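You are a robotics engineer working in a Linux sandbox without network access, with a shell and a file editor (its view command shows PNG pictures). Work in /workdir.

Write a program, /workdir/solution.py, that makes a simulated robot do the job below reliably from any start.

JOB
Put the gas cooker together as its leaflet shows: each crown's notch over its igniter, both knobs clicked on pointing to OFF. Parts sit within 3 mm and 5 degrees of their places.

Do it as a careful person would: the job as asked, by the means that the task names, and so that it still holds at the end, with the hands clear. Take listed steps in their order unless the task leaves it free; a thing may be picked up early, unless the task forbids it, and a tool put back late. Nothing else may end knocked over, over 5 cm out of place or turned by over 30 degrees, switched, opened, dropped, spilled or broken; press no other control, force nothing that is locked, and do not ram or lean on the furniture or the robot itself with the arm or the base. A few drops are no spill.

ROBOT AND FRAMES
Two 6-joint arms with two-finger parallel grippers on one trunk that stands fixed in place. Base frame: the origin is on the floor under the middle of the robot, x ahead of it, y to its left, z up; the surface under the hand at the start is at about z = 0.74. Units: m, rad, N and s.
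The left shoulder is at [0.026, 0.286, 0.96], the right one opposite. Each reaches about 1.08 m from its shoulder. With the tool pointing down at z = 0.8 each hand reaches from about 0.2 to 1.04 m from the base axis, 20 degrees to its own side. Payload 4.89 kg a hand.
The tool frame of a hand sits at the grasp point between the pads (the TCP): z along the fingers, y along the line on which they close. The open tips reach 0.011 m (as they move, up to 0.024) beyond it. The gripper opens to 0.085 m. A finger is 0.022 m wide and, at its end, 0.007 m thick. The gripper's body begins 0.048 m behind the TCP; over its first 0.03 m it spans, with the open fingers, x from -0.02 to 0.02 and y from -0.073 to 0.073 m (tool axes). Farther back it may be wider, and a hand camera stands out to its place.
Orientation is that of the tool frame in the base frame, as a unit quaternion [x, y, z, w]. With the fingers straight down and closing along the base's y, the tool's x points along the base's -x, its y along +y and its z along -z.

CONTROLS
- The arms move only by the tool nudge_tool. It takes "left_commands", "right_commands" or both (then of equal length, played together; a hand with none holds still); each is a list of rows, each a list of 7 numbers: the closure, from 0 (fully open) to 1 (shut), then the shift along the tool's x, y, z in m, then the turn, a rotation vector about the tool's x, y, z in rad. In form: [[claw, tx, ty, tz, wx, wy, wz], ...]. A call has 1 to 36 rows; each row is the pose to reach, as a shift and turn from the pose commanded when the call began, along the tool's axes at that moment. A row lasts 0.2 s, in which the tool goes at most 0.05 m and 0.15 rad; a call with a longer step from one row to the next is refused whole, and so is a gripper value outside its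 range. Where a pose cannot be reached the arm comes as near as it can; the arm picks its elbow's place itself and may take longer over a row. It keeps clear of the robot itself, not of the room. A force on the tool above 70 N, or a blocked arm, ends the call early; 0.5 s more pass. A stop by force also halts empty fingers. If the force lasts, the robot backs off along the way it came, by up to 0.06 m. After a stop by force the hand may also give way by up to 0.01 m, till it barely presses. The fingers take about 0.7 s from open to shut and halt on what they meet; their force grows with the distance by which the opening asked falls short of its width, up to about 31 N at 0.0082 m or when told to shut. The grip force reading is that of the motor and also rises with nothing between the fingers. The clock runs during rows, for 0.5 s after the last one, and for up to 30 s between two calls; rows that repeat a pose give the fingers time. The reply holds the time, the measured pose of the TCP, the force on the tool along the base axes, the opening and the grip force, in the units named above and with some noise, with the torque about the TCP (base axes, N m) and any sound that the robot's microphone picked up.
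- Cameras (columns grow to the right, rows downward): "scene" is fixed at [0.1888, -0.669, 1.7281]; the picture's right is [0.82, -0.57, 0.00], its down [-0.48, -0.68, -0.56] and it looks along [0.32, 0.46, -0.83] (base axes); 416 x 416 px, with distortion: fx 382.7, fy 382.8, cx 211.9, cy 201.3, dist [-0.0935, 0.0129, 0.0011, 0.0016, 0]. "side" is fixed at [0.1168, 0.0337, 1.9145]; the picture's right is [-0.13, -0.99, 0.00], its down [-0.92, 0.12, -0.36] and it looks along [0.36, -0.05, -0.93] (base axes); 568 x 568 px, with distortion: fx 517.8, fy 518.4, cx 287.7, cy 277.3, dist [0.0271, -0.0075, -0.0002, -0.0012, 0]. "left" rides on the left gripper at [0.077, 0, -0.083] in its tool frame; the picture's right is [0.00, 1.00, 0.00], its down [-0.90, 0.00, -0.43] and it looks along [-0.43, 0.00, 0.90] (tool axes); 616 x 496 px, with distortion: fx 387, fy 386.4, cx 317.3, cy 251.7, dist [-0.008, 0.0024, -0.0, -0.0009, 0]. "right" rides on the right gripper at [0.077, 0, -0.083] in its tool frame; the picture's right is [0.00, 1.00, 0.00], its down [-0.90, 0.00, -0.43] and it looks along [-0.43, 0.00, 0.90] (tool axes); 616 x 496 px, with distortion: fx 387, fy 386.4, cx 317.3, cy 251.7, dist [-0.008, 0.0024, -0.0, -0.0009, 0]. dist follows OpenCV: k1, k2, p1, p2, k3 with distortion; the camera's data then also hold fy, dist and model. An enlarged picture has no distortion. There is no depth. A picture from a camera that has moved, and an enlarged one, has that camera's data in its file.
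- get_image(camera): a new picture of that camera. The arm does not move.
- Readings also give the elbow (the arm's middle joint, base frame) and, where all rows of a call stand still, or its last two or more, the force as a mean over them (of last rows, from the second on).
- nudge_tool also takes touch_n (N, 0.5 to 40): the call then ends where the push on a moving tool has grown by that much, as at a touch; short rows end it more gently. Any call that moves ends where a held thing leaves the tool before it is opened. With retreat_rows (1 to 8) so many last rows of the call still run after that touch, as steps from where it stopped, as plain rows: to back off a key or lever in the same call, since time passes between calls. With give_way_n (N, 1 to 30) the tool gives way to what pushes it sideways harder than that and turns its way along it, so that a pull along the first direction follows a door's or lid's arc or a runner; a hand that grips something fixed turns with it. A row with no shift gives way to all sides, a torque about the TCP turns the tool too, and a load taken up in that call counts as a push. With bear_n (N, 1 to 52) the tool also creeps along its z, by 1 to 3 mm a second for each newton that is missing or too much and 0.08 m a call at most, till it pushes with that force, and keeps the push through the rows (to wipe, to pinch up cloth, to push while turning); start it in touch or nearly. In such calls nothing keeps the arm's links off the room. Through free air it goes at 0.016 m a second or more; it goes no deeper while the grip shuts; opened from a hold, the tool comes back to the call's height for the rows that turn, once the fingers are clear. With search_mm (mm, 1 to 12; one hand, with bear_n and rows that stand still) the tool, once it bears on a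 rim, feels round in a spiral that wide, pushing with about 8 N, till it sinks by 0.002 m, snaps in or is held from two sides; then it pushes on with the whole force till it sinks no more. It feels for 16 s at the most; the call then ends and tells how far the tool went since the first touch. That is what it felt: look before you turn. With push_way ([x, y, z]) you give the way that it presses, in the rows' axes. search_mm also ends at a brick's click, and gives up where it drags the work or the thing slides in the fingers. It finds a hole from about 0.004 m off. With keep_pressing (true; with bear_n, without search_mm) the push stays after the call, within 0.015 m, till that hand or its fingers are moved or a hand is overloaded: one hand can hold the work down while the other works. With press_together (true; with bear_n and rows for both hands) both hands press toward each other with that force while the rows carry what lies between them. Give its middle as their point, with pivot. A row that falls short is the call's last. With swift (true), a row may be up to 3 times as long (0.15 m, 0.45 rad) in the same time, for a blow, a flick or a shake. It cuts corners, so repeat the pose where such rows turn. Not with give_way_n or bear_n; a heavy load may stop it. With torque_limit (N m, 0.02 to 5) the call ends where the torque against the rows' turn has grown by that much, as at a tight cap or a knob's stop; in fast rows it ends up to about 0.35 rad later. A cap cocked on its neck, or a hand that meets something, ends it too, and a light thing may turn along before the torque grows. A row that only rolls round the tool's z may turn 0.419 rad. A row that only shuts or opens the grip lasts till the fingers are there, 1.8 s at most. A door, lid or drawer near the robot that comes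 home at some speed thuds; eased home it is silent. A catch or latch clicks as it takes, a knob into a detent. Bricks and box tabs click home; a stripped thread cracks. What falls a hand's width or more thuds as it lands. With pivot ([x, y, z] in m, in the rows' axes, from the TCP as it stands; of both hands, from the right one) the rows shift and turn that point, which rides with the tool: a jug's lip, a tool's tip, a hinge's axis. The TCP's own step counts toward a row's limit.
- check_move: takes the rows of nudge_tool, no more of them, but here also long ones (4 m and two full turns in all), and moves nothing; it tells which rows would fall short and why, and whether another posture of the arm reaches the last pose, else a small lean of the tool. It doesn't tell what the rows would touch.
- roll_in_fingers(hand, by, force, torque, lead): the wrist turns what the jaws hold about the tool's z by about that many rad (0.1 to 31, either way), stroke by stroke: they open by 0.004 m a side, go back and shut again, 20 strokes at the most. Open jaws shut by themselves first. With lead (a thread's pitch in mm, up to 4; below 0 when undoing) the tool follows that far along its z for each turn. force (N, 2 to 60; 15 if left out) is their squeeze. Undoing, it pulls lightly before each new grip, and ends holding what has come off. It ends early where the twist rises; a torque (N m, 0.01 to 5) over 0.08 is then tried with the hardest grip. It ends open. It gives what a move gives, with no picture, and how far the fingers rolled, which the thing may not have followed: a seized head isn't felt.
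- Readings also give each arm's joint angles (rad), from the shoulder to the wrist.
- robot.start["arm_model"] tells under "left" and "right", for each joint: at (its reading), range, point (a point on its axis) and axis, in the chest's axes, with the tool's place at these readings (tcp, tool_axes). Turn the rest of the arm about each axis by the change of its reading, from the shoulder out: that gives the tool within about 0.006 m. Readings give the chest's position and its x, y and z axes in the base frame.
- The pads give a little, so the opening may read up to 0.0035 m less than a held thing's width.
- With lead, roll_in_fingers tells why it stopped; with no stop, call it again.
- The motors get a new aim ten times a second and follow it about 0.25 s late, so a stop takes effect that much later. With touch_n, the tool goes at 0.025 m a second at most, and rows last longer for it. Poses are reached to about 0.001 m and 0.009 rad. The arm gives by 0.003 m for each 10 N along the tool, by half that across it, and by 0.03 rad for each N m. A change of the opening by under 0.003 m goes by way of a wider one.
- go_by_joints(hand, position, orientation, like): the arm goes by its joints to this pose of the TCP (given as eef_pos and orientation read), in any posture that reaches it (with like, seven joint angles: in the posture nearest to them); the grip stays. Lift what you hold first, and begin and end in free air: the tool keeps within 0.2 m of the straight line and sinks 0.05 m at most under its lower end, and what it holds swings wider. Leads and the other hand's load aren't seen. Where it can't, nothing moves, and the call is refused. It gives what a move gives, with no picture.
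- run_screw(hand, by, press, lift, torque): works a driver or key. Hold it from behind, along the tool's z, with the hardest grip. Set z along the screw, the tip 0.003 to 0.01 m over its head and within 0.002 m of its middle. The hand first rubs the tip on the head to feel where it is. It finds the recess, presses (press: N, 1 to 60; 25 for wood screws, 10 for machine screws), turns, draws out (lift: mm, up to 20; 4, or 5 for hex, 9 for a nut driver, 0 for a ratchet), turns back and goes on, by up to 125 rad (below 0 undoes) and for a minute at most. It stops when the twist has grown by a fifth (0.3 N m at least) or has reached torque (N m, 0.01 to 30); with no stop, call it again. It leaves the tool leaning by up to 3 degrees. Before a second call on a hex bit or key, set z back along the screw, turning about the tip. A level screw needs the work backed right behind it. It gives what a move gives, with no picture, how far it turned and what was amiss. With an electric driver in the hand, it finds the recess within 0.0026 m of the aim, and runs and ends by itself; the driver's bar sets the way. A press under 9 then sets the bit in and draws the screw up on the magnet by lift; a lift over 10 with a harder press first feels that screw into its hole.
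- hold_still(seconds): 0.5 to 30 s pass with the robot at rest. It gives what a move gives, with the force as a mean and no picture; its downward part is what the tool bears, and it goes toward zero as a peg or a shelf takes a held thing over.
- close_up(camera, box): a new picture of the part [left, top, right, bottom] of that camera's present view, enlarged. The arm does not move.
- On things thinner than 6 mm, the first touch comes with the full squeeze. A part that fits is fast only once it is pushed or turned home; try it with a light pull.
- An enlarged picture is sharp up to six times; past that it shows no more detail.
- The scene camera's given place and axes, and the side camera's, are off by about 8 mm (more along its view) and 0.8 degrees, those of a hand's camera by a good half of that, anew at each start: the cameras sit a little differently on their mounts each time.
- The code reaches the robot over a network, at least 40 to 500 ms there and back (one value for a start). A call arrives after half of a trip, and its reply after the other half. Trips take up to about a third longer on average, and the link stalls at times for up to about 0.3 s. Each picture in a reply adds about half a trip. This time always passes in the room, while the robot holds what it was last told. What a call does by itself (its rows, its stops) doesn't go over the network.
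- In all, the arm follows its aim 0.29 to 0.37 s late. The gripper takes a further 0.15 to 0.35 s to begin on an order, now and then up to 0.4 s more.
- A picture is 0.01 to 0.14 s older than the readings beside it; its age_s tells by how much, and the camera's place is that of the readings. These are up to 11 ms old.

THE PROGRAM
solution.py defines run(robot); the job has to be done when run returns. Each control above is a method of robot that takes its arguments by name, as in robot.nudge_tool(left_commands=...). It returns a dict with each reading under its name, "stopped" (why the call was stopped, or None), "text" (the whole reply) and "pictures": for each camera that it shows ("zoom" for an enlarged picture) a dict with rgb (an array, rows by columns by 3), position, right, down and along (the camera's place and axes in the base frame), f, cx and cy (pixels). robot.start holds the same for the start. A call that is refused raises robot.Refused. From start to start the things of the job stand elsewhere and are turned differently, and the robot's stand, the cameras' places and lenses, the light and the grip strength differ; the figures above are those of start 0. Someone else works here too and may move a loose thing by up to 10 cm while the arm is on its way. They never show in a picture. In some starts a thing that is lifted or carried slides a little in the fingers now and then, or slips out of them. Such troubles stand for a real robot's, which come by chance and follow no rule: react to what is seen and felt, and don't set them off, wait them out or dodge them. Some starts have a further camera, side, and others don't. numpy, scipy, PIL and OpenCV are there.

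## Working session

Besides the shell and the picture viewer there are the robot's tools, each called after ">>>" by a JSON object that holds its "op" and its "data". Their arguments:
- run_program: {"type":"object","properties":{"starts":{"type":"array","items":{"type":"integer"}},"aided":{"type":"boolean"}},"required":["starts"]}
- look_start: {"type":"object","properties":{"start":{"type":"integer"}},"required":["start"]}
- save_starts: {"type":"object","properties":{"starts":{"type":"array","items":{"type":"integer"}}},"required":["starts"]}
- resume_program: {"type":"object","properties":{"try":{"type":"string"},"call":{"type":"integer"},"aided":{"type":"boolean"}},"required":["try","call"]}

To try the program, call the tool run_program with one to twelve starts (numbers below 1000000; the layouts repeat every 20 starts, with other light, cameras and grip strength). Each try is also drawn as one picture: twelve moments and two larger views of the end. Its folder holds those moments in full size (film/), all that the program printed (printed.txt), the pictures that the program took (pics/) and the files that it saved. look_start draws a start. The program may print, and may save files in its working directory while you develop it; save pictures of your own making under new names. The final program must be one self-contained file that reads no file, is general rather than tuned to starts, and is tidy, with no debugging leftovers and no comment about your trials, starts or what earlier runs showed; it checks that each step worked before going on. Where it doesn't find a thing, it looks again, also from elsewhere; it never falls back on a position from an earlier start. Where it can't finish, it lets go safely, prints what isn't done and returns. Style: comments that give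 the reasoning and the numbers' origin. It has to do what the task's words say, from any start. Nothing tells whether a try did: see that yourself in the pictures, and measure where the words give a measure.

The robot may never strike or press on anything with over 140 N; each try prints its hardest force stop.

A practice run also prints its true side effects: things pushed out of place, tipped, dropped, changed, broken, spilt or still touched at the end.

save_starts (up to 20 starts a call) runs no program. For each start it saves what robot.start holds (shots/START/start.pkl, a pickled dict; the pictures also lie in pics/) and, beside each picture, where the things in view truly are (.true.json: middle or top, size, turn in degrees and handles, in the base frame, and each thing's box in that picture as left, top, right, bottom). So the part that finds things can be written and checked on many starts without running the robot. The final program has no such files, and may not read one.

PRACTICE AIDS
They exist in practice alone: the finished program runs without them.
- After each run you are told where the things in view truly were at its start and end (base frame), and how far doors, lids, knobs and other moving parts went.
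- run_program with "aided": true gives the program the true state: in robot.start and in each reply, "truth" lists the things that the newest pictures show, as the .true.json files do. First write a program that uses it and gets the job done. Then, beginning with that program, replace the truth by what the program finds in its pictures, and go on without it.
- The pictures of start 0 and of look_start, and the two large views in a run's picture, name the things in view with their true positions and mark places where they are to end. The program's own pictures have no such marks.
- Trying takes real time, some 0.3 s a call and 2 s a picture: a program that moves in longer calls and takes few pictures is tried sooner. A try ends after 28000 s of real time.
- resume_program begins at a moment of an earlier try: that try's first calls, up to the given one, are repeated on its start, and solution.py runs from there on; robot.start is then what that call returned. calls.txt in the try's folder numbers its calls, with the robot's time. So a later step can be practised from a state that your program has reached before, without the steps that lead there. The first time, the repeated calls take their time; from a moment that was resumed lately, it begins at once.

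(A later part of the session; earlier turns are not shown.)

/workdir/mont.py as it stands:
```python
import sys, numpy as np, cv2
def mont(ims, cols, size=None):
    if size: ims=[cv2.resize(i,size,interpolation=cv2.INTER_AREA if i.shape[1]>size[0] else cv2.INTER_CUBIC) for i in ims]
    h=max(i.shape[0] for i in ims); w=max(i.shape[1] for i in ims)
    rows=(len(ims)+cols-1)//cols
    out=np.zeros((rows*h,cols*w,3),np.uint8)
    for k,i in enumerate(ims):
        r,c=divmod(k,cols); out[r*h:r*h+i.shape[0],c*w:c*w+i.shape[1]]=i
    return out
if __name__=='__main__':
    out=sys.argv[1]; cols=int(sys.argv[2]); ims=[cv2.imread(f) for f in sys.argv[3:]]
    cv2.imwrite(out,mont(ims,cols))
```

>>> {"op": "run_program", "data": {"starts": [0,2,3,6,7,9,11,13,16,17], "aided": true}}

```text
start 0: the program ran to its end; ended at 107 s after 80 calls; force stops 0; side effects: none; picture: runs/007_start0/film.png
truly, at the start (base frame, m): cooker body middle [0.504, -0.07, 0.788], turned -90.0 degrees; large drip pan middle [0.413, -0.48, 0.756], turned -57.0 degrees; large burner crown middle [0.501, -0.349, 0.76], turned 137.0 degrees; large cooker ring cap middle [0.595, -0.349, 0.756], turned -21.0 degrees; square cooker grid middle [0.645, -0.504, 0.772], turned 78.0 degrees; small drip pan middle [0.382, 0.323, 0.756], turned -170.0 degrees; small burner crown middle [0.519, 0.18, 0.76], turned -26.0 degrees; small cooker ring cap middle [0.691, 0.207, 0.756], turned 80.0 degrees; square cooker grid middle [0.643, 0.394, 0.772], turned 156.0 degrees; gas knob middle [0.677, 0.039, 0.754], turned -94.0 degrees; gas knob middle [0.392, 0.201, 0.762], turned -20.0 degrees; parts board middle [0.528, 0.276, 0.744], turned -88.0 degrees; gas cooker leaflet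 middle [0.833, -0.062, 0.873], turned -87.0 degrees; parts board middle [0.503, -0.421, 0.744], turned -93.0 degrees
truly, at the end (base frame, m): cooker body middle [0.504, -0.07, 0.788], turned -90.0 degrees; large drip pan middle [0.413, -0.48, 0.756], turned -57.0 degrees; large burner crown middle [0.501, -0.349, 0.76], turned 137.0 degrees; large cooker ring cap middle [0.595, -0.349, 0.756], turned -21.0 degrees; square cooker grid middle [0.645, -0.504, 0.772], turned 78.0 degrees; small drip pan middle [0.382, 0.323, 0.756], turned -170.0 degrees; small burner crown middle [0.519, 0.18, 0.76], turned -26.0 degrees; small cooker ring cap middle [0.691, 0.207, 0.756], turned 80.0 degrees; square cooker grid middle [0.643, 0.394, 0.772], turned 156.0 degrees; gas knob middle [0.677, 0.039, 0.754], turned -94.0 degrees; gas knob middle [0.392, 0.201, 0.762], turned -20.0 degrees; parts board middle [0.528, 0.276, 0.744], turned -88.0 degrees; parts board middle [0.503, -0.421, 0.744], turned -93.0 degrees

start 2: the program ran to its end; ended at 132 s after 80 calls; force stops 0; side effects: none; picture: runs/007_start2/film.png
truly, at the start (base frame, m): cooker body middle [0.653, -0.036, 0.788], turned 5.0 degrees; large drip pan middle [0.508, -0.463, 0.756], turned 150.0 degrees; large burner crown middle [0.743, -0.365, 0.76], turned -99.0 degrees; large cooker ring cap middle [0.639, -0.317, 0.756], turned -90.0 degrees; square cooker grid middle [0.768, -0.515, 0.772], turned 72.0 degrees; small drip pan middle [0.608, 0.399, 0.755], turned -74.0 degrees; small burner crown middle [0.519, 0.2, 0.76], turned -64.0 degrees; small cooker ring cap middle [0.603, 0.205, 0.756], turned -13.0 degrees; square cooker grid middle [0.819, 0.318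, 0.772], turned 94.0 degrees; gas knob middle [0.596, -0.231, 0.754], turned 146.0 degrees; gas knob middle [0.697, 0.275, 0.762], turned -100.0 degrees; parts board middle [0.654, 0.262, 0.744], turned -90.0 degrees; parts board middle [0.654, -0.402, 0.744], turned -90.0 degrees
truly, at the end (base frame, m): cooker body middle [0.653, -0.036, 0.788], turned 5.0 degrees; large drip pan middle [0.508, -0.463, 0.756], turned 150.0 degrees; large burner crown middle [0.743, -0.365, 0.76], turned -99.0 degrees; large cooker ring cap middle [0.639, -0.317, 0.756], turned -90.0 degrees; square cooker grid middle [0.768, -0.515, 0.772], turned 72.0 degrees; small drip pan middle [0.608, 0.399, 0.755], turned -74.0 degrees; small burner crown middle [0.519, 0.2, 0.76], turned -64.0 degrees; small cooker ring cap middle [0.603, 0.205, 0.756], turned -13.0 degrees; square cooker grid middle [0.819, 0.318, 0.772], turned 94.0 degrees; gas knob middle [0.596, -0.231, 0.754], turned 146.0 degrees; gas knob middle [0.697, 0.275, 0.762], turned -100.0 degrees; parts board middle [0.654, 0.262, 0.744], turned -90.0 degrees; parts board middle [0.654, -0.402, 0.744], turned -90.0 degrees

start 3: the program ran to its end; ended at 112 s after 80 calls; force stops 0; side effects: none; picture: runs/007_start3/film.png
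truly, at the start (base frame, m): cooker body middle [0.654, -0.02, 0.788], turned -90.0 degrees; large drip pan middle [0.534, -0.485, 0.756], turned -79.0 degrees; large burner crown middle [0.544, -0.267, 0.76], turned -145.0 degrees; large cooker ring cap middle [0.639, -0.267, 0.756], turned -90.0 degrees; square cooker grid middle [0.749, -0.432, 0.772], turned 93.0 degrees; small drip pan middle [0.541, 0.395, 0.756], turned 98.0 degrees; small burner crown middle [0.532, 0.243, 0.76], turned -6.0 degrees; small cooker ring cap middle [0.656, 0.265, 0.756], turned -75.0 degrees; square cooker grid middle [0.714, 0.45, 0.772], turned 112.0 degrees; gas knob middle [0.72, -0.289, 0.762], turned 78.0 degrees; gas knob middle [0.907, 0.317, 0.754], turned -166.0 degrees; parts board middle [0.673, 0.335, 0.744], turned -87.0 degrees; parts board middle [0.654, -0.352, 0.744], turned -90.0 degrees
truly, at the end (base frame, m): cooker body middle [0.654, -0.02, 0.788], turned -90.0 degrees; large drip pan middle [0.534, -0.485, 0.756], turned -79.0 degrees; large burner crown middle [0.544, -0.267, 0.76], turned -145.0 degrees; large cooker ring cap middle [0.639, -0.267, 0.756], turned -90.0 degrees; square cooker grid middle [0.749, -0.432, 0.772], turned 93.0 degrees; small drip pan middle [0.541, 0.395, 0.756], turned 98.0 degrees; small burner crown middle [0.532, 0.243, 0.76], turned -6.0 degrees; small cooker ring cap middle [0.656, 0.265, 0.756], turned -75.0 degrees; square cooker grid middle [0.714, 0.45, 0.772], turned 112.0 degrees; gas knob middle [0.72, -0.289, 0.762], turned 78.0 degrees; gas knob middle [0.907, 0.317, 0.754], turned -166.0 degrees; parts board middle [0.673, 0.335, 0.744], turned -87.0 degrees; parts board middle [0.654, -0.352,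 0.744], turned -90.0 degrees

start 6: the program ran to its end; ended at 104 s after 80 calls; force stops 0; side effects: none; picture: runs/007_start6/film.png
truly, at the start (base frame, m): cooker body middle [0.554, -0.07, 0.788], turned -90.0 degrees; large drip pan middle [0.41, -0.533, 0.754], turned -170.0 degrees; large burner crown middle [0.378, -0.329, 0.757], turned 172.0 degrees; large cooker ring cap middle [0.539, -0.317, 0.756], turned -90.0 degrees; square cooker grid middle [0.608, -0.451, 0.776], turned -76.0 degrees; small drip pan middle [0.49, 0.394, 0.756], turned -82.0 degrees; small burner crown middle [0.464, 0.172, 0.76], turned 98.0 degrees; small cooker ring cap middle [0.439, 0.29, 0.756], turned 75.0 degrees; square cooker grid middle [0.669, 0.351, 0.772], turned 122.0 degrees; gas knob middle [0.743, -0.342, 0.754], turned 127.0 degrees; gas knob middle [0.692, 0.17, 0.762], turned -113.0 degrees; parts board middle [0.56, 0.272, 0.744], turned -92.0 degrees; parts board middle [0.554, -0.402, 0.744], turned -90.0 degrees; gas cooker leaflet middle [0.877, -0.053, 0.873], turned -91.0 degrees
truly, at the end (base frame, m): cooker body middle [0.554, -0.07, 0.788], turned -90.0 degrees; large drip pan middle [0.41, -0.533, 0.754], turned -170.0 degrees; large burner crown middle [0.378, -0.329, 0.757], turned 172.0 degrees; large cooker ring cap middle [0.539, -0.317, 0.756], turned -90.0 degrees; square cooker grid middle [0.608, -0.451, 0.776], turned -76.0 degrees; small drip pan middle [0.49, 0.394, 0.756], turned -82.0 degrees; small burner crown middle [0.464, 0.172, 0.76], turned 98.0 degrees; small cooker ring cap middle [0.439, 0.29, 0.756], turned 75.0 degrees; square cooker grid middle [0.669, 0.351, 0.772], turned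 122.0 degrees; gas knob middle [0.743, -0.342, 0.754], turned 127.0 degrees; gas knob middle [0.692, 0.17, 0.762], turned -113.0 degrees; parts board middle [0.56, 0.272, 0.744], turned -92.0 degrees; parts board middle [0.554, -0.402, 0.744], turned -90.0 degrees

start 7: the program ran to its end; ended at 110 s after 80 calls; force stops 0; side effects: none; picture: runs/007_start7/film.png
truly, at the start (base frame, m): cooker body middle [0.508, 0.072, 0.788], turned -174.0 degrees; large drip pan middle [0.387, -0.393, 0.755], turned -77.0 degrees; large burner crown middle [0.36, -0.251, 0.76], turned 42.0 degrees; large cooker ring cap middle [0.536, -0.196, 0.756], turned 79.0 degrees; square cooker grid middle [0.573, -0.345, 0.772], turned 75.0 degrees; small drip pan middle [0.389, 0.521, 0.756], turned -104.0 degrees; small burner crown middle [0.455, 0.273, 0.752], turned -149.0 degrees; small cooker ring cap middle [0.533, 0.345, 0.756], turned -144.0 degrees; square cooker grid middle [0.548, 0.539, 0.772], turned 93.0 degrees; gas knob middle [0.645, -0.183, 0.762], turned -74.0 degrees; gas knob middle [0.673, 0.347, 0.762], turned -67.0 degrees; parts board middle [0.521, 0.417, 0.744], turned -87.0 degrees; parts board middle [0.504, -0.252, 0.744], turned -90.0 degrees; gas cooker leaflet middle [0.837, 0.099, 0.873], turned -91.0 degrees
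truly, at the end (base frame, m): cooker body middle [0.508, 0.072, 0.788], turned -174.0 degrees; large drip pan middle [0.387, -0.393, 0.755], turned -77.0 degrees; large burner crown middle [0.36, -0.251, 0.76], turned 42.0 degrees; large cooker ring cap middle [0.536, -0.196, 0.756], turned 79.0 degrees; square cooker grid middle [0.573, -0.345, 0.772], turned 75.0 degrees; small drip pan middle [0.389, 0.521, 0.756], turned -104.0 degrees; small burner crown middle [0.455, 0.273, 0.752], turned -149.0 degrees; small cooker ring cap middle [0.533, 0.345, 0.756], turned -144.0 degrees; square cooker grid middle [0.548, 0.539, 0.772], turned 93.0 degrees; gas knob middle [0.645, -0.183, 0.762], turned -74.0 degrees; gas knob middle [0.673, 0.347, 0.762], turned -67.0 degrees; parts board middle [0.521, 0.417, 0.744], turned -87.0 degrees; parts board middle [0.504, -0.252, 0.744], turned -90.0 degrees

start 9: the program ran to its end; ended at 121 s after 80 calls; force stops 0; side effects: none; picture: runs/007_start9/film.png
truly, at the start (base frame, m): cooker body middle [0.604, 0.03, 0.788], turned -90.0 degrees; large drip pan middle [0.513, -0.421, 0.756], turned 125.0 degrees; large burner crown middle [0.454, -0.259, 0.76], turned -25.0 degrees; large cooker ring cap middle [0.592, -0.254, 0.756], turned 22.0 degrees; square cooker grid middle [0.722, -0.398, 0.772], turned -158.0 degrees; small drip pan middle [0.472, 0.399, 0.756], turned 167.0 degrees; small burner crown middle [0.428, 0.262, 0.755], turned 4.0 degrees; small cooker ring cap middle [0.632, 0.319, 0.756], turned -128.0 degrees; square cooker grid middle [0.735, 0.48, 0.772], turned -178.0 degrees; gas knob middle [0.782, -0.225, 0.754], turned 26.0 degrees; gas knob middle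 [0.779, 0.275, 0.759], turned 65.0 degrees; parts board middle [0.604, 0.362, 0.744], turned -90.0 degrees; parts board middle [0.604, -0.33, 0.744], turned -84.0 degrees
truly, at the end (base frame, m): cooker body middle [0.604, 0.03, 0.788], turned -90.0 degrees; large drip pan middle [0.513, -0.421, 0.756], turned 125.0 degrees; large burner crown middle [0.454, -0.259, 0.76], turned -25.0 degrees; large cooker ring cap middle [0.592, -0.254, 0.756], turned 22.0 degrees; square cooker grid middle [0.722, -0.398, 0.772], turned -158.0 degrees; small drip pan middle [0.472, 0.399, 0.756], turned 167.0 degrees; small burner crown middle [0.428, 0.262, 0.755], turned 4.0 degrees; small cooker ring cap middle [0.632, 0.319, 0.756], turned -128.0 degrees; square cooker grid middle [0.735, 0.48, 0.772], turned -178.0 degrees; gas knob middle [0.782, -0.225, 0.754], turned 26.0 degrees; gas knob middle [0.779, 0.275, 0.759], turned 65.0 degrees; parts board middle [0.604, 0.362, 0.744], turned -90.0 degrees; parts board middle [0.604, -0.33, 0.744], turned -84.0 degrees

start 11: the program ran to its end; ended at 119 s after 80 calls; force stops 0; side effects: none; picture: runs/007_start11/film.png
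truly, at the start (base frame, m): cooker body middle [0.504, -0.07, 0.788], turned -90.0 degrees; large drip pan middle [0.363, -0.458, 0.756], turned -149.0 degrees; large burner crown middle [0.519, -0.42, 0.76], turned 25.0 degrees; large cooker ring cap middle [0.685, -0.119, 0.748], turned 94.0 degrees; square cooker grid middle [0.662, -0.46, 0.772], turned -110.0 degrees; small drip pan middle [0.397, 0.354, 0.756], turned 141.0 degrees; small burner crown middle [0.325, 0.17, 0.755], turned 59.0 degrees; small cooker ring cap middle [0.69, -0.015, 0.748], turned 80.0 degrees; square cooker grid middle [0.596, 0.358, 0.772], turned 18.0 degrees; gas knob middle [0.534, -0.324, 0.762], turned -140.0 degrees; gas knob middle [0.489, 0.171, 0.762], turned 48.0 degrees; parts board middle [0.504, -0.402, 0.744], turned -90.0 degrees; parts board middle [0.504, 0.262, 0.744], turned -90.0 degrees; gas cooker leaflet middle [0.835, -0.08, 0.873], turned -91.0 degrees
truly, at the end (base frame, m): cooker body middle [0.504, -0.07, 0.788], turned -90.0 degrees; large drip pan middle [0.363, -0.458, 0.756], turned -149.0 degrees; large burner crown middle [0.519, -0.42, 0.76], turned 25.0 degrees; large cooker ring cap middle [0.685, -0.119, 0.748], turned 94.0 degrees; square cooker grid middle [0.662, -0.46, 0.772], turned -110.0 degrees; small drip pan middle [0.397, 0.354, 0.756], turned 141.0 degrees; small burner crown middle [0.325, 0.17, 0.755], turned 59.0 degrees; small cooker ring cap middle [0.69, -0.015, 0.748], turned 80.0 degrees; square cooker grid middle [0.596, 0.358, 0.772], turned 18.0 degrees; gas knob middle [0.534, -0.324, 0.762], turned -140.0 degrees; gas knob middle [0.489, 0.171, 0.762], turned 48.0 degrees; parts board middle [0.504, 0.262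, 0.744], turned -90.0 degrees; parts board middle [0.504, -0.402, 0.744], turned -90.0 degrees

start 13: the program ran to its end; ended at 112 s after 80 calls; force stops 0; side effects: none; picture: runs/007_start13/film.png
truly, at the start (base frame, m): cooker body middle [0.504, -0.07, 0.788], turned -90.0 degrees; large drip pan middle [0.389, -0.487, 0.756], turned -123.0 degrees; large burner crown middle [0.327, -0.328, 0.756], turned -97.0 degrees; large cooker ring cap middle [0.489, -0.317, 0.756], turned -90.0 degrees; square cooker grid middle [0.639, -0.496, 0.772], turned -58.0 degrees; small drip pan middle [0.416, 0.393, 0.756], turned 113.0 degrees; small burner crown middle [0.301, -0.122, 0.752], turned -169.0 degrees; small cooker ring cap middle [0.538, 0.158, 0.756], turned 87.0 degrees; square cooker grid middle [0.594, 0.385, 0.772], turned 72.0 degrees; gas knob middle [0.569, -0.335, 0.762], turned 38.0 degrees; gas knob middle [0.692, 0.227, 0.762], turned -134.0 degrees; parts board middle [0.532, 0.265, 0.744], turned -91.0 degrees; parts board middle [0.504, -0.402, 0.744], turned -90.0 degrees; gas cooker leaflet middle [0.819, -0.104, 0.873], turned -95.0 degrees
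truly, at the end (base frame, m): cooker body middle [0.504, -0.07, 0.788], turned -90.0 degrees; large drip pan middle [0.389, -0.487, 0.756], turned -123.0 degrees; large burner crown middle [0.327, -0.328, 0.756], turned -97.0 degrees; large cooker ring cap middle [0.489, -0.317, 0.756], turned -90.0 degrees; square cooker grid middle [0.639, -0.496, 0.772], turned -58.0 degrees; small drip pan middle [0.416, 0.393, 0.756], turned 113.0 degrees; small burner crown middle [0.301, -0.122, 0.752], turned -169.0 degrees; small cooker ring cap middle [0.538, 0.158, 0.756], turned 87.0 degrees; square cooker grid middle [0.594, 0.385, 0.772], turned 72.0 degrees; gas knob middle [0.569, -0.335, 0.762], turned 38.0 degrees; gas knob middle [0.692, 0.227, 0.762], turned -134.0 degrees; parts board middle [0.532, 0.265, 0.744], turned -91.0 degrees; parts board middle [0.504, -0.402, 0.744], turned -90.0 degrees

start 16: the program ran to its end; ended at 114 s after 80 calls; force stops 0; side effects: none; picture: runs/007_start16/film.png
truly, at the start (base frame, m): cooker body middle [0.556, -0.068, 0.788], turned 8.0 degrees; large drip pan middle [0.477, -0.473, 0.756], turned -113.0 degrees; large burner crown middle [0.425, -0.328, 0.76], turned -124.0 degrees; large cooker ring cap middle [0.57, -0.315, 0.756], turned -92.0 degrees; square cooker grid middle [0.705, -0.521, 0.772], turned -168.0 degrees; small drip pan middle [0.417, 0.422, 0.756], turned -127.0 degrees; small burner crown middle [0.612, 0.178, 0.76], turned 62.0 degrees; small cooker ring cap middle [0.403, 0.307, 0.756], turned -156.0 degrees; square cooker grid middle [0.664, 0.344, 0.772], turned -96.0 degrees; gas knob middle [0.711, -0.312, 0.762], turned -171.0 degrees; gas knob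 middle [0.519, 0.358, 0.762], turned -73.0 degrees; parts board middle [0.583, -0.401, 0.744], turned -92.0 degrees; parts board middle [0.557, 0.298, 0.744], turned -96.0 degrees; gas cooker leaflet middle [0.877, -0.061, 0.873], turned -90.0 degrees
truly, at the end (base frame, m): cooker body middle [0.556, -0.068, 0.788], turned 8.0 degrees; large drip pan middle [0.477, -0.473, 0.756], turned -113.0 degrees; large burner crown middle [0.425, -0.328, 0.76], turned -124.0 degrees; large cooker ring cap middle [0.57, -0.315, 0.756], turned -92.0 degrees; square cooker grid middle [0.705, -0.521, 0.772], turned -168.0 degrees; small drip pan middle [0.417, 0.422, 0.756], turned -127.0 degrees; small burner crown middle [0.612, 0.178, 0.76], turned 62.0 degrees; small cooker ring cap middle [0.403, 0.307, 0.756], turned -156.0 degrees; square cooker grid middle [0.664, 0.344, 0.772], turned -96.0 degrees; gas knob middle [0.711, -0.312, 0.762], turned -171.0 degrees; gas knob middle [0.519, 0.358, 0.762], turned -73.0 degrees; parts board middle [0.557, 0.298, 0.744], turned -96.0 degrees; parts board middle [0.583, -0.401, 0.744], turned -92.0 degrees

start 17: the program ran to its end; ended at 129 s after 80 calls; force stops 0; side effects: none; picture: runs/007_start17/film.png
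truly, at the start (base frame, m): cooker body middle [0.554, -0.07, 0.788], turned -90.0 degrees; large drip pan middle [0.414, -0.479, 0.756], turned 81.0 degrees; large burner crown middle [0.529, -0.482, 0.76], turned 63.0 degrees; large cooker ring cap middle [0.385, -0.365, 0.753], turned 142.0 degrees; square cooker grid middle [0.7, -0.499, 0.772], turned 142.0 degrees; small drip pan middle [0.504, 0.387, 0.756], turned -73.0 degrees; small burner crown middle [0.466, 0.2, 0.76], turned -11.0 degrees; small cooker ring cap middle [0.562, 0.176, 0.756], turned -39.0 degrees; square cooker grid middle [0.676, 0.386, 0.772], turned -96.0 degrees; gas knob middle [0.672, -0.327, 0.762], turned -13.0 degrees; gas knob middle [0.635, 0.207, 0.762], turned 97.0 degrees; parts board middle [0.546, 0.27, 0.744], turned -91.0 degrees; parts board middle [0.557, -0.426, 0.744], turned -93.0 degrees; gas cooker leaflet middle [0.866, -0.044, 0.873], turned -91.0 degrees
truly, at the end (base frame, m): cooker body middle [0.554, -0.07, 0.788], turned -90.0 degrees; large drip pan middle [0.414, -0.479, 0.756], turned 81.0 degrees; large burner crown middle [0.529, -0.482, 0.76], turned 63.0 degrees; large cooker ring cap middle [0.385, -0.365, 0.753], turned 142.0 degrees; square cooker grid middle [0.7, -0.499, 0.772], turned 142.0 degrees; small drip pan middle [0.504, 0.387, 0.756], turned -73.0 degrees; small burner crown middle [0.466, 0.2, 0.76], turned -11.0 degrees; small cooker ring cap middle [0.562, 0.176, 0.756], turned -39.0 degrees; square cooker grid middle [0.676, 0.386, 0.772], turned -96.0 degrees; gas knob middle [0.672, -0.327, 0.762], turned -13.0 degrees; gas knob middle [0.635, 0.207, 0.762], turned 97.0 degrees; parts board middle [0.546, 0.27, 0.744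], turned -91.0 degrees; parts board middle [0.557, -0.426, 0.744], turned -93.0 degrees
```

```bash
cd /workdir; cat > data.py <<'E'
import pickle,glob,numpy as np,cv2
def load(f):
    p=pickle.load(open(f,'rb'))
    if 'png' in p: p['rgb']=cv2.imdecode(p.pop('png'),1)
    return p
E
python3 -c "
from data import *
from mont import mont
ims=[]
for s,h in ((2,'left'),(11,'left'),(13,'right'),(16,'right')):
    for k in range(4): ims.append(load(f'runs/007_start{s}/sv_{h}{k}.pkl')['rgb'][:,:,::-1])
cv2.imwrite('v/p1.png',mont(ims,4,(462,372)))
"
```

```text
(no output)
```

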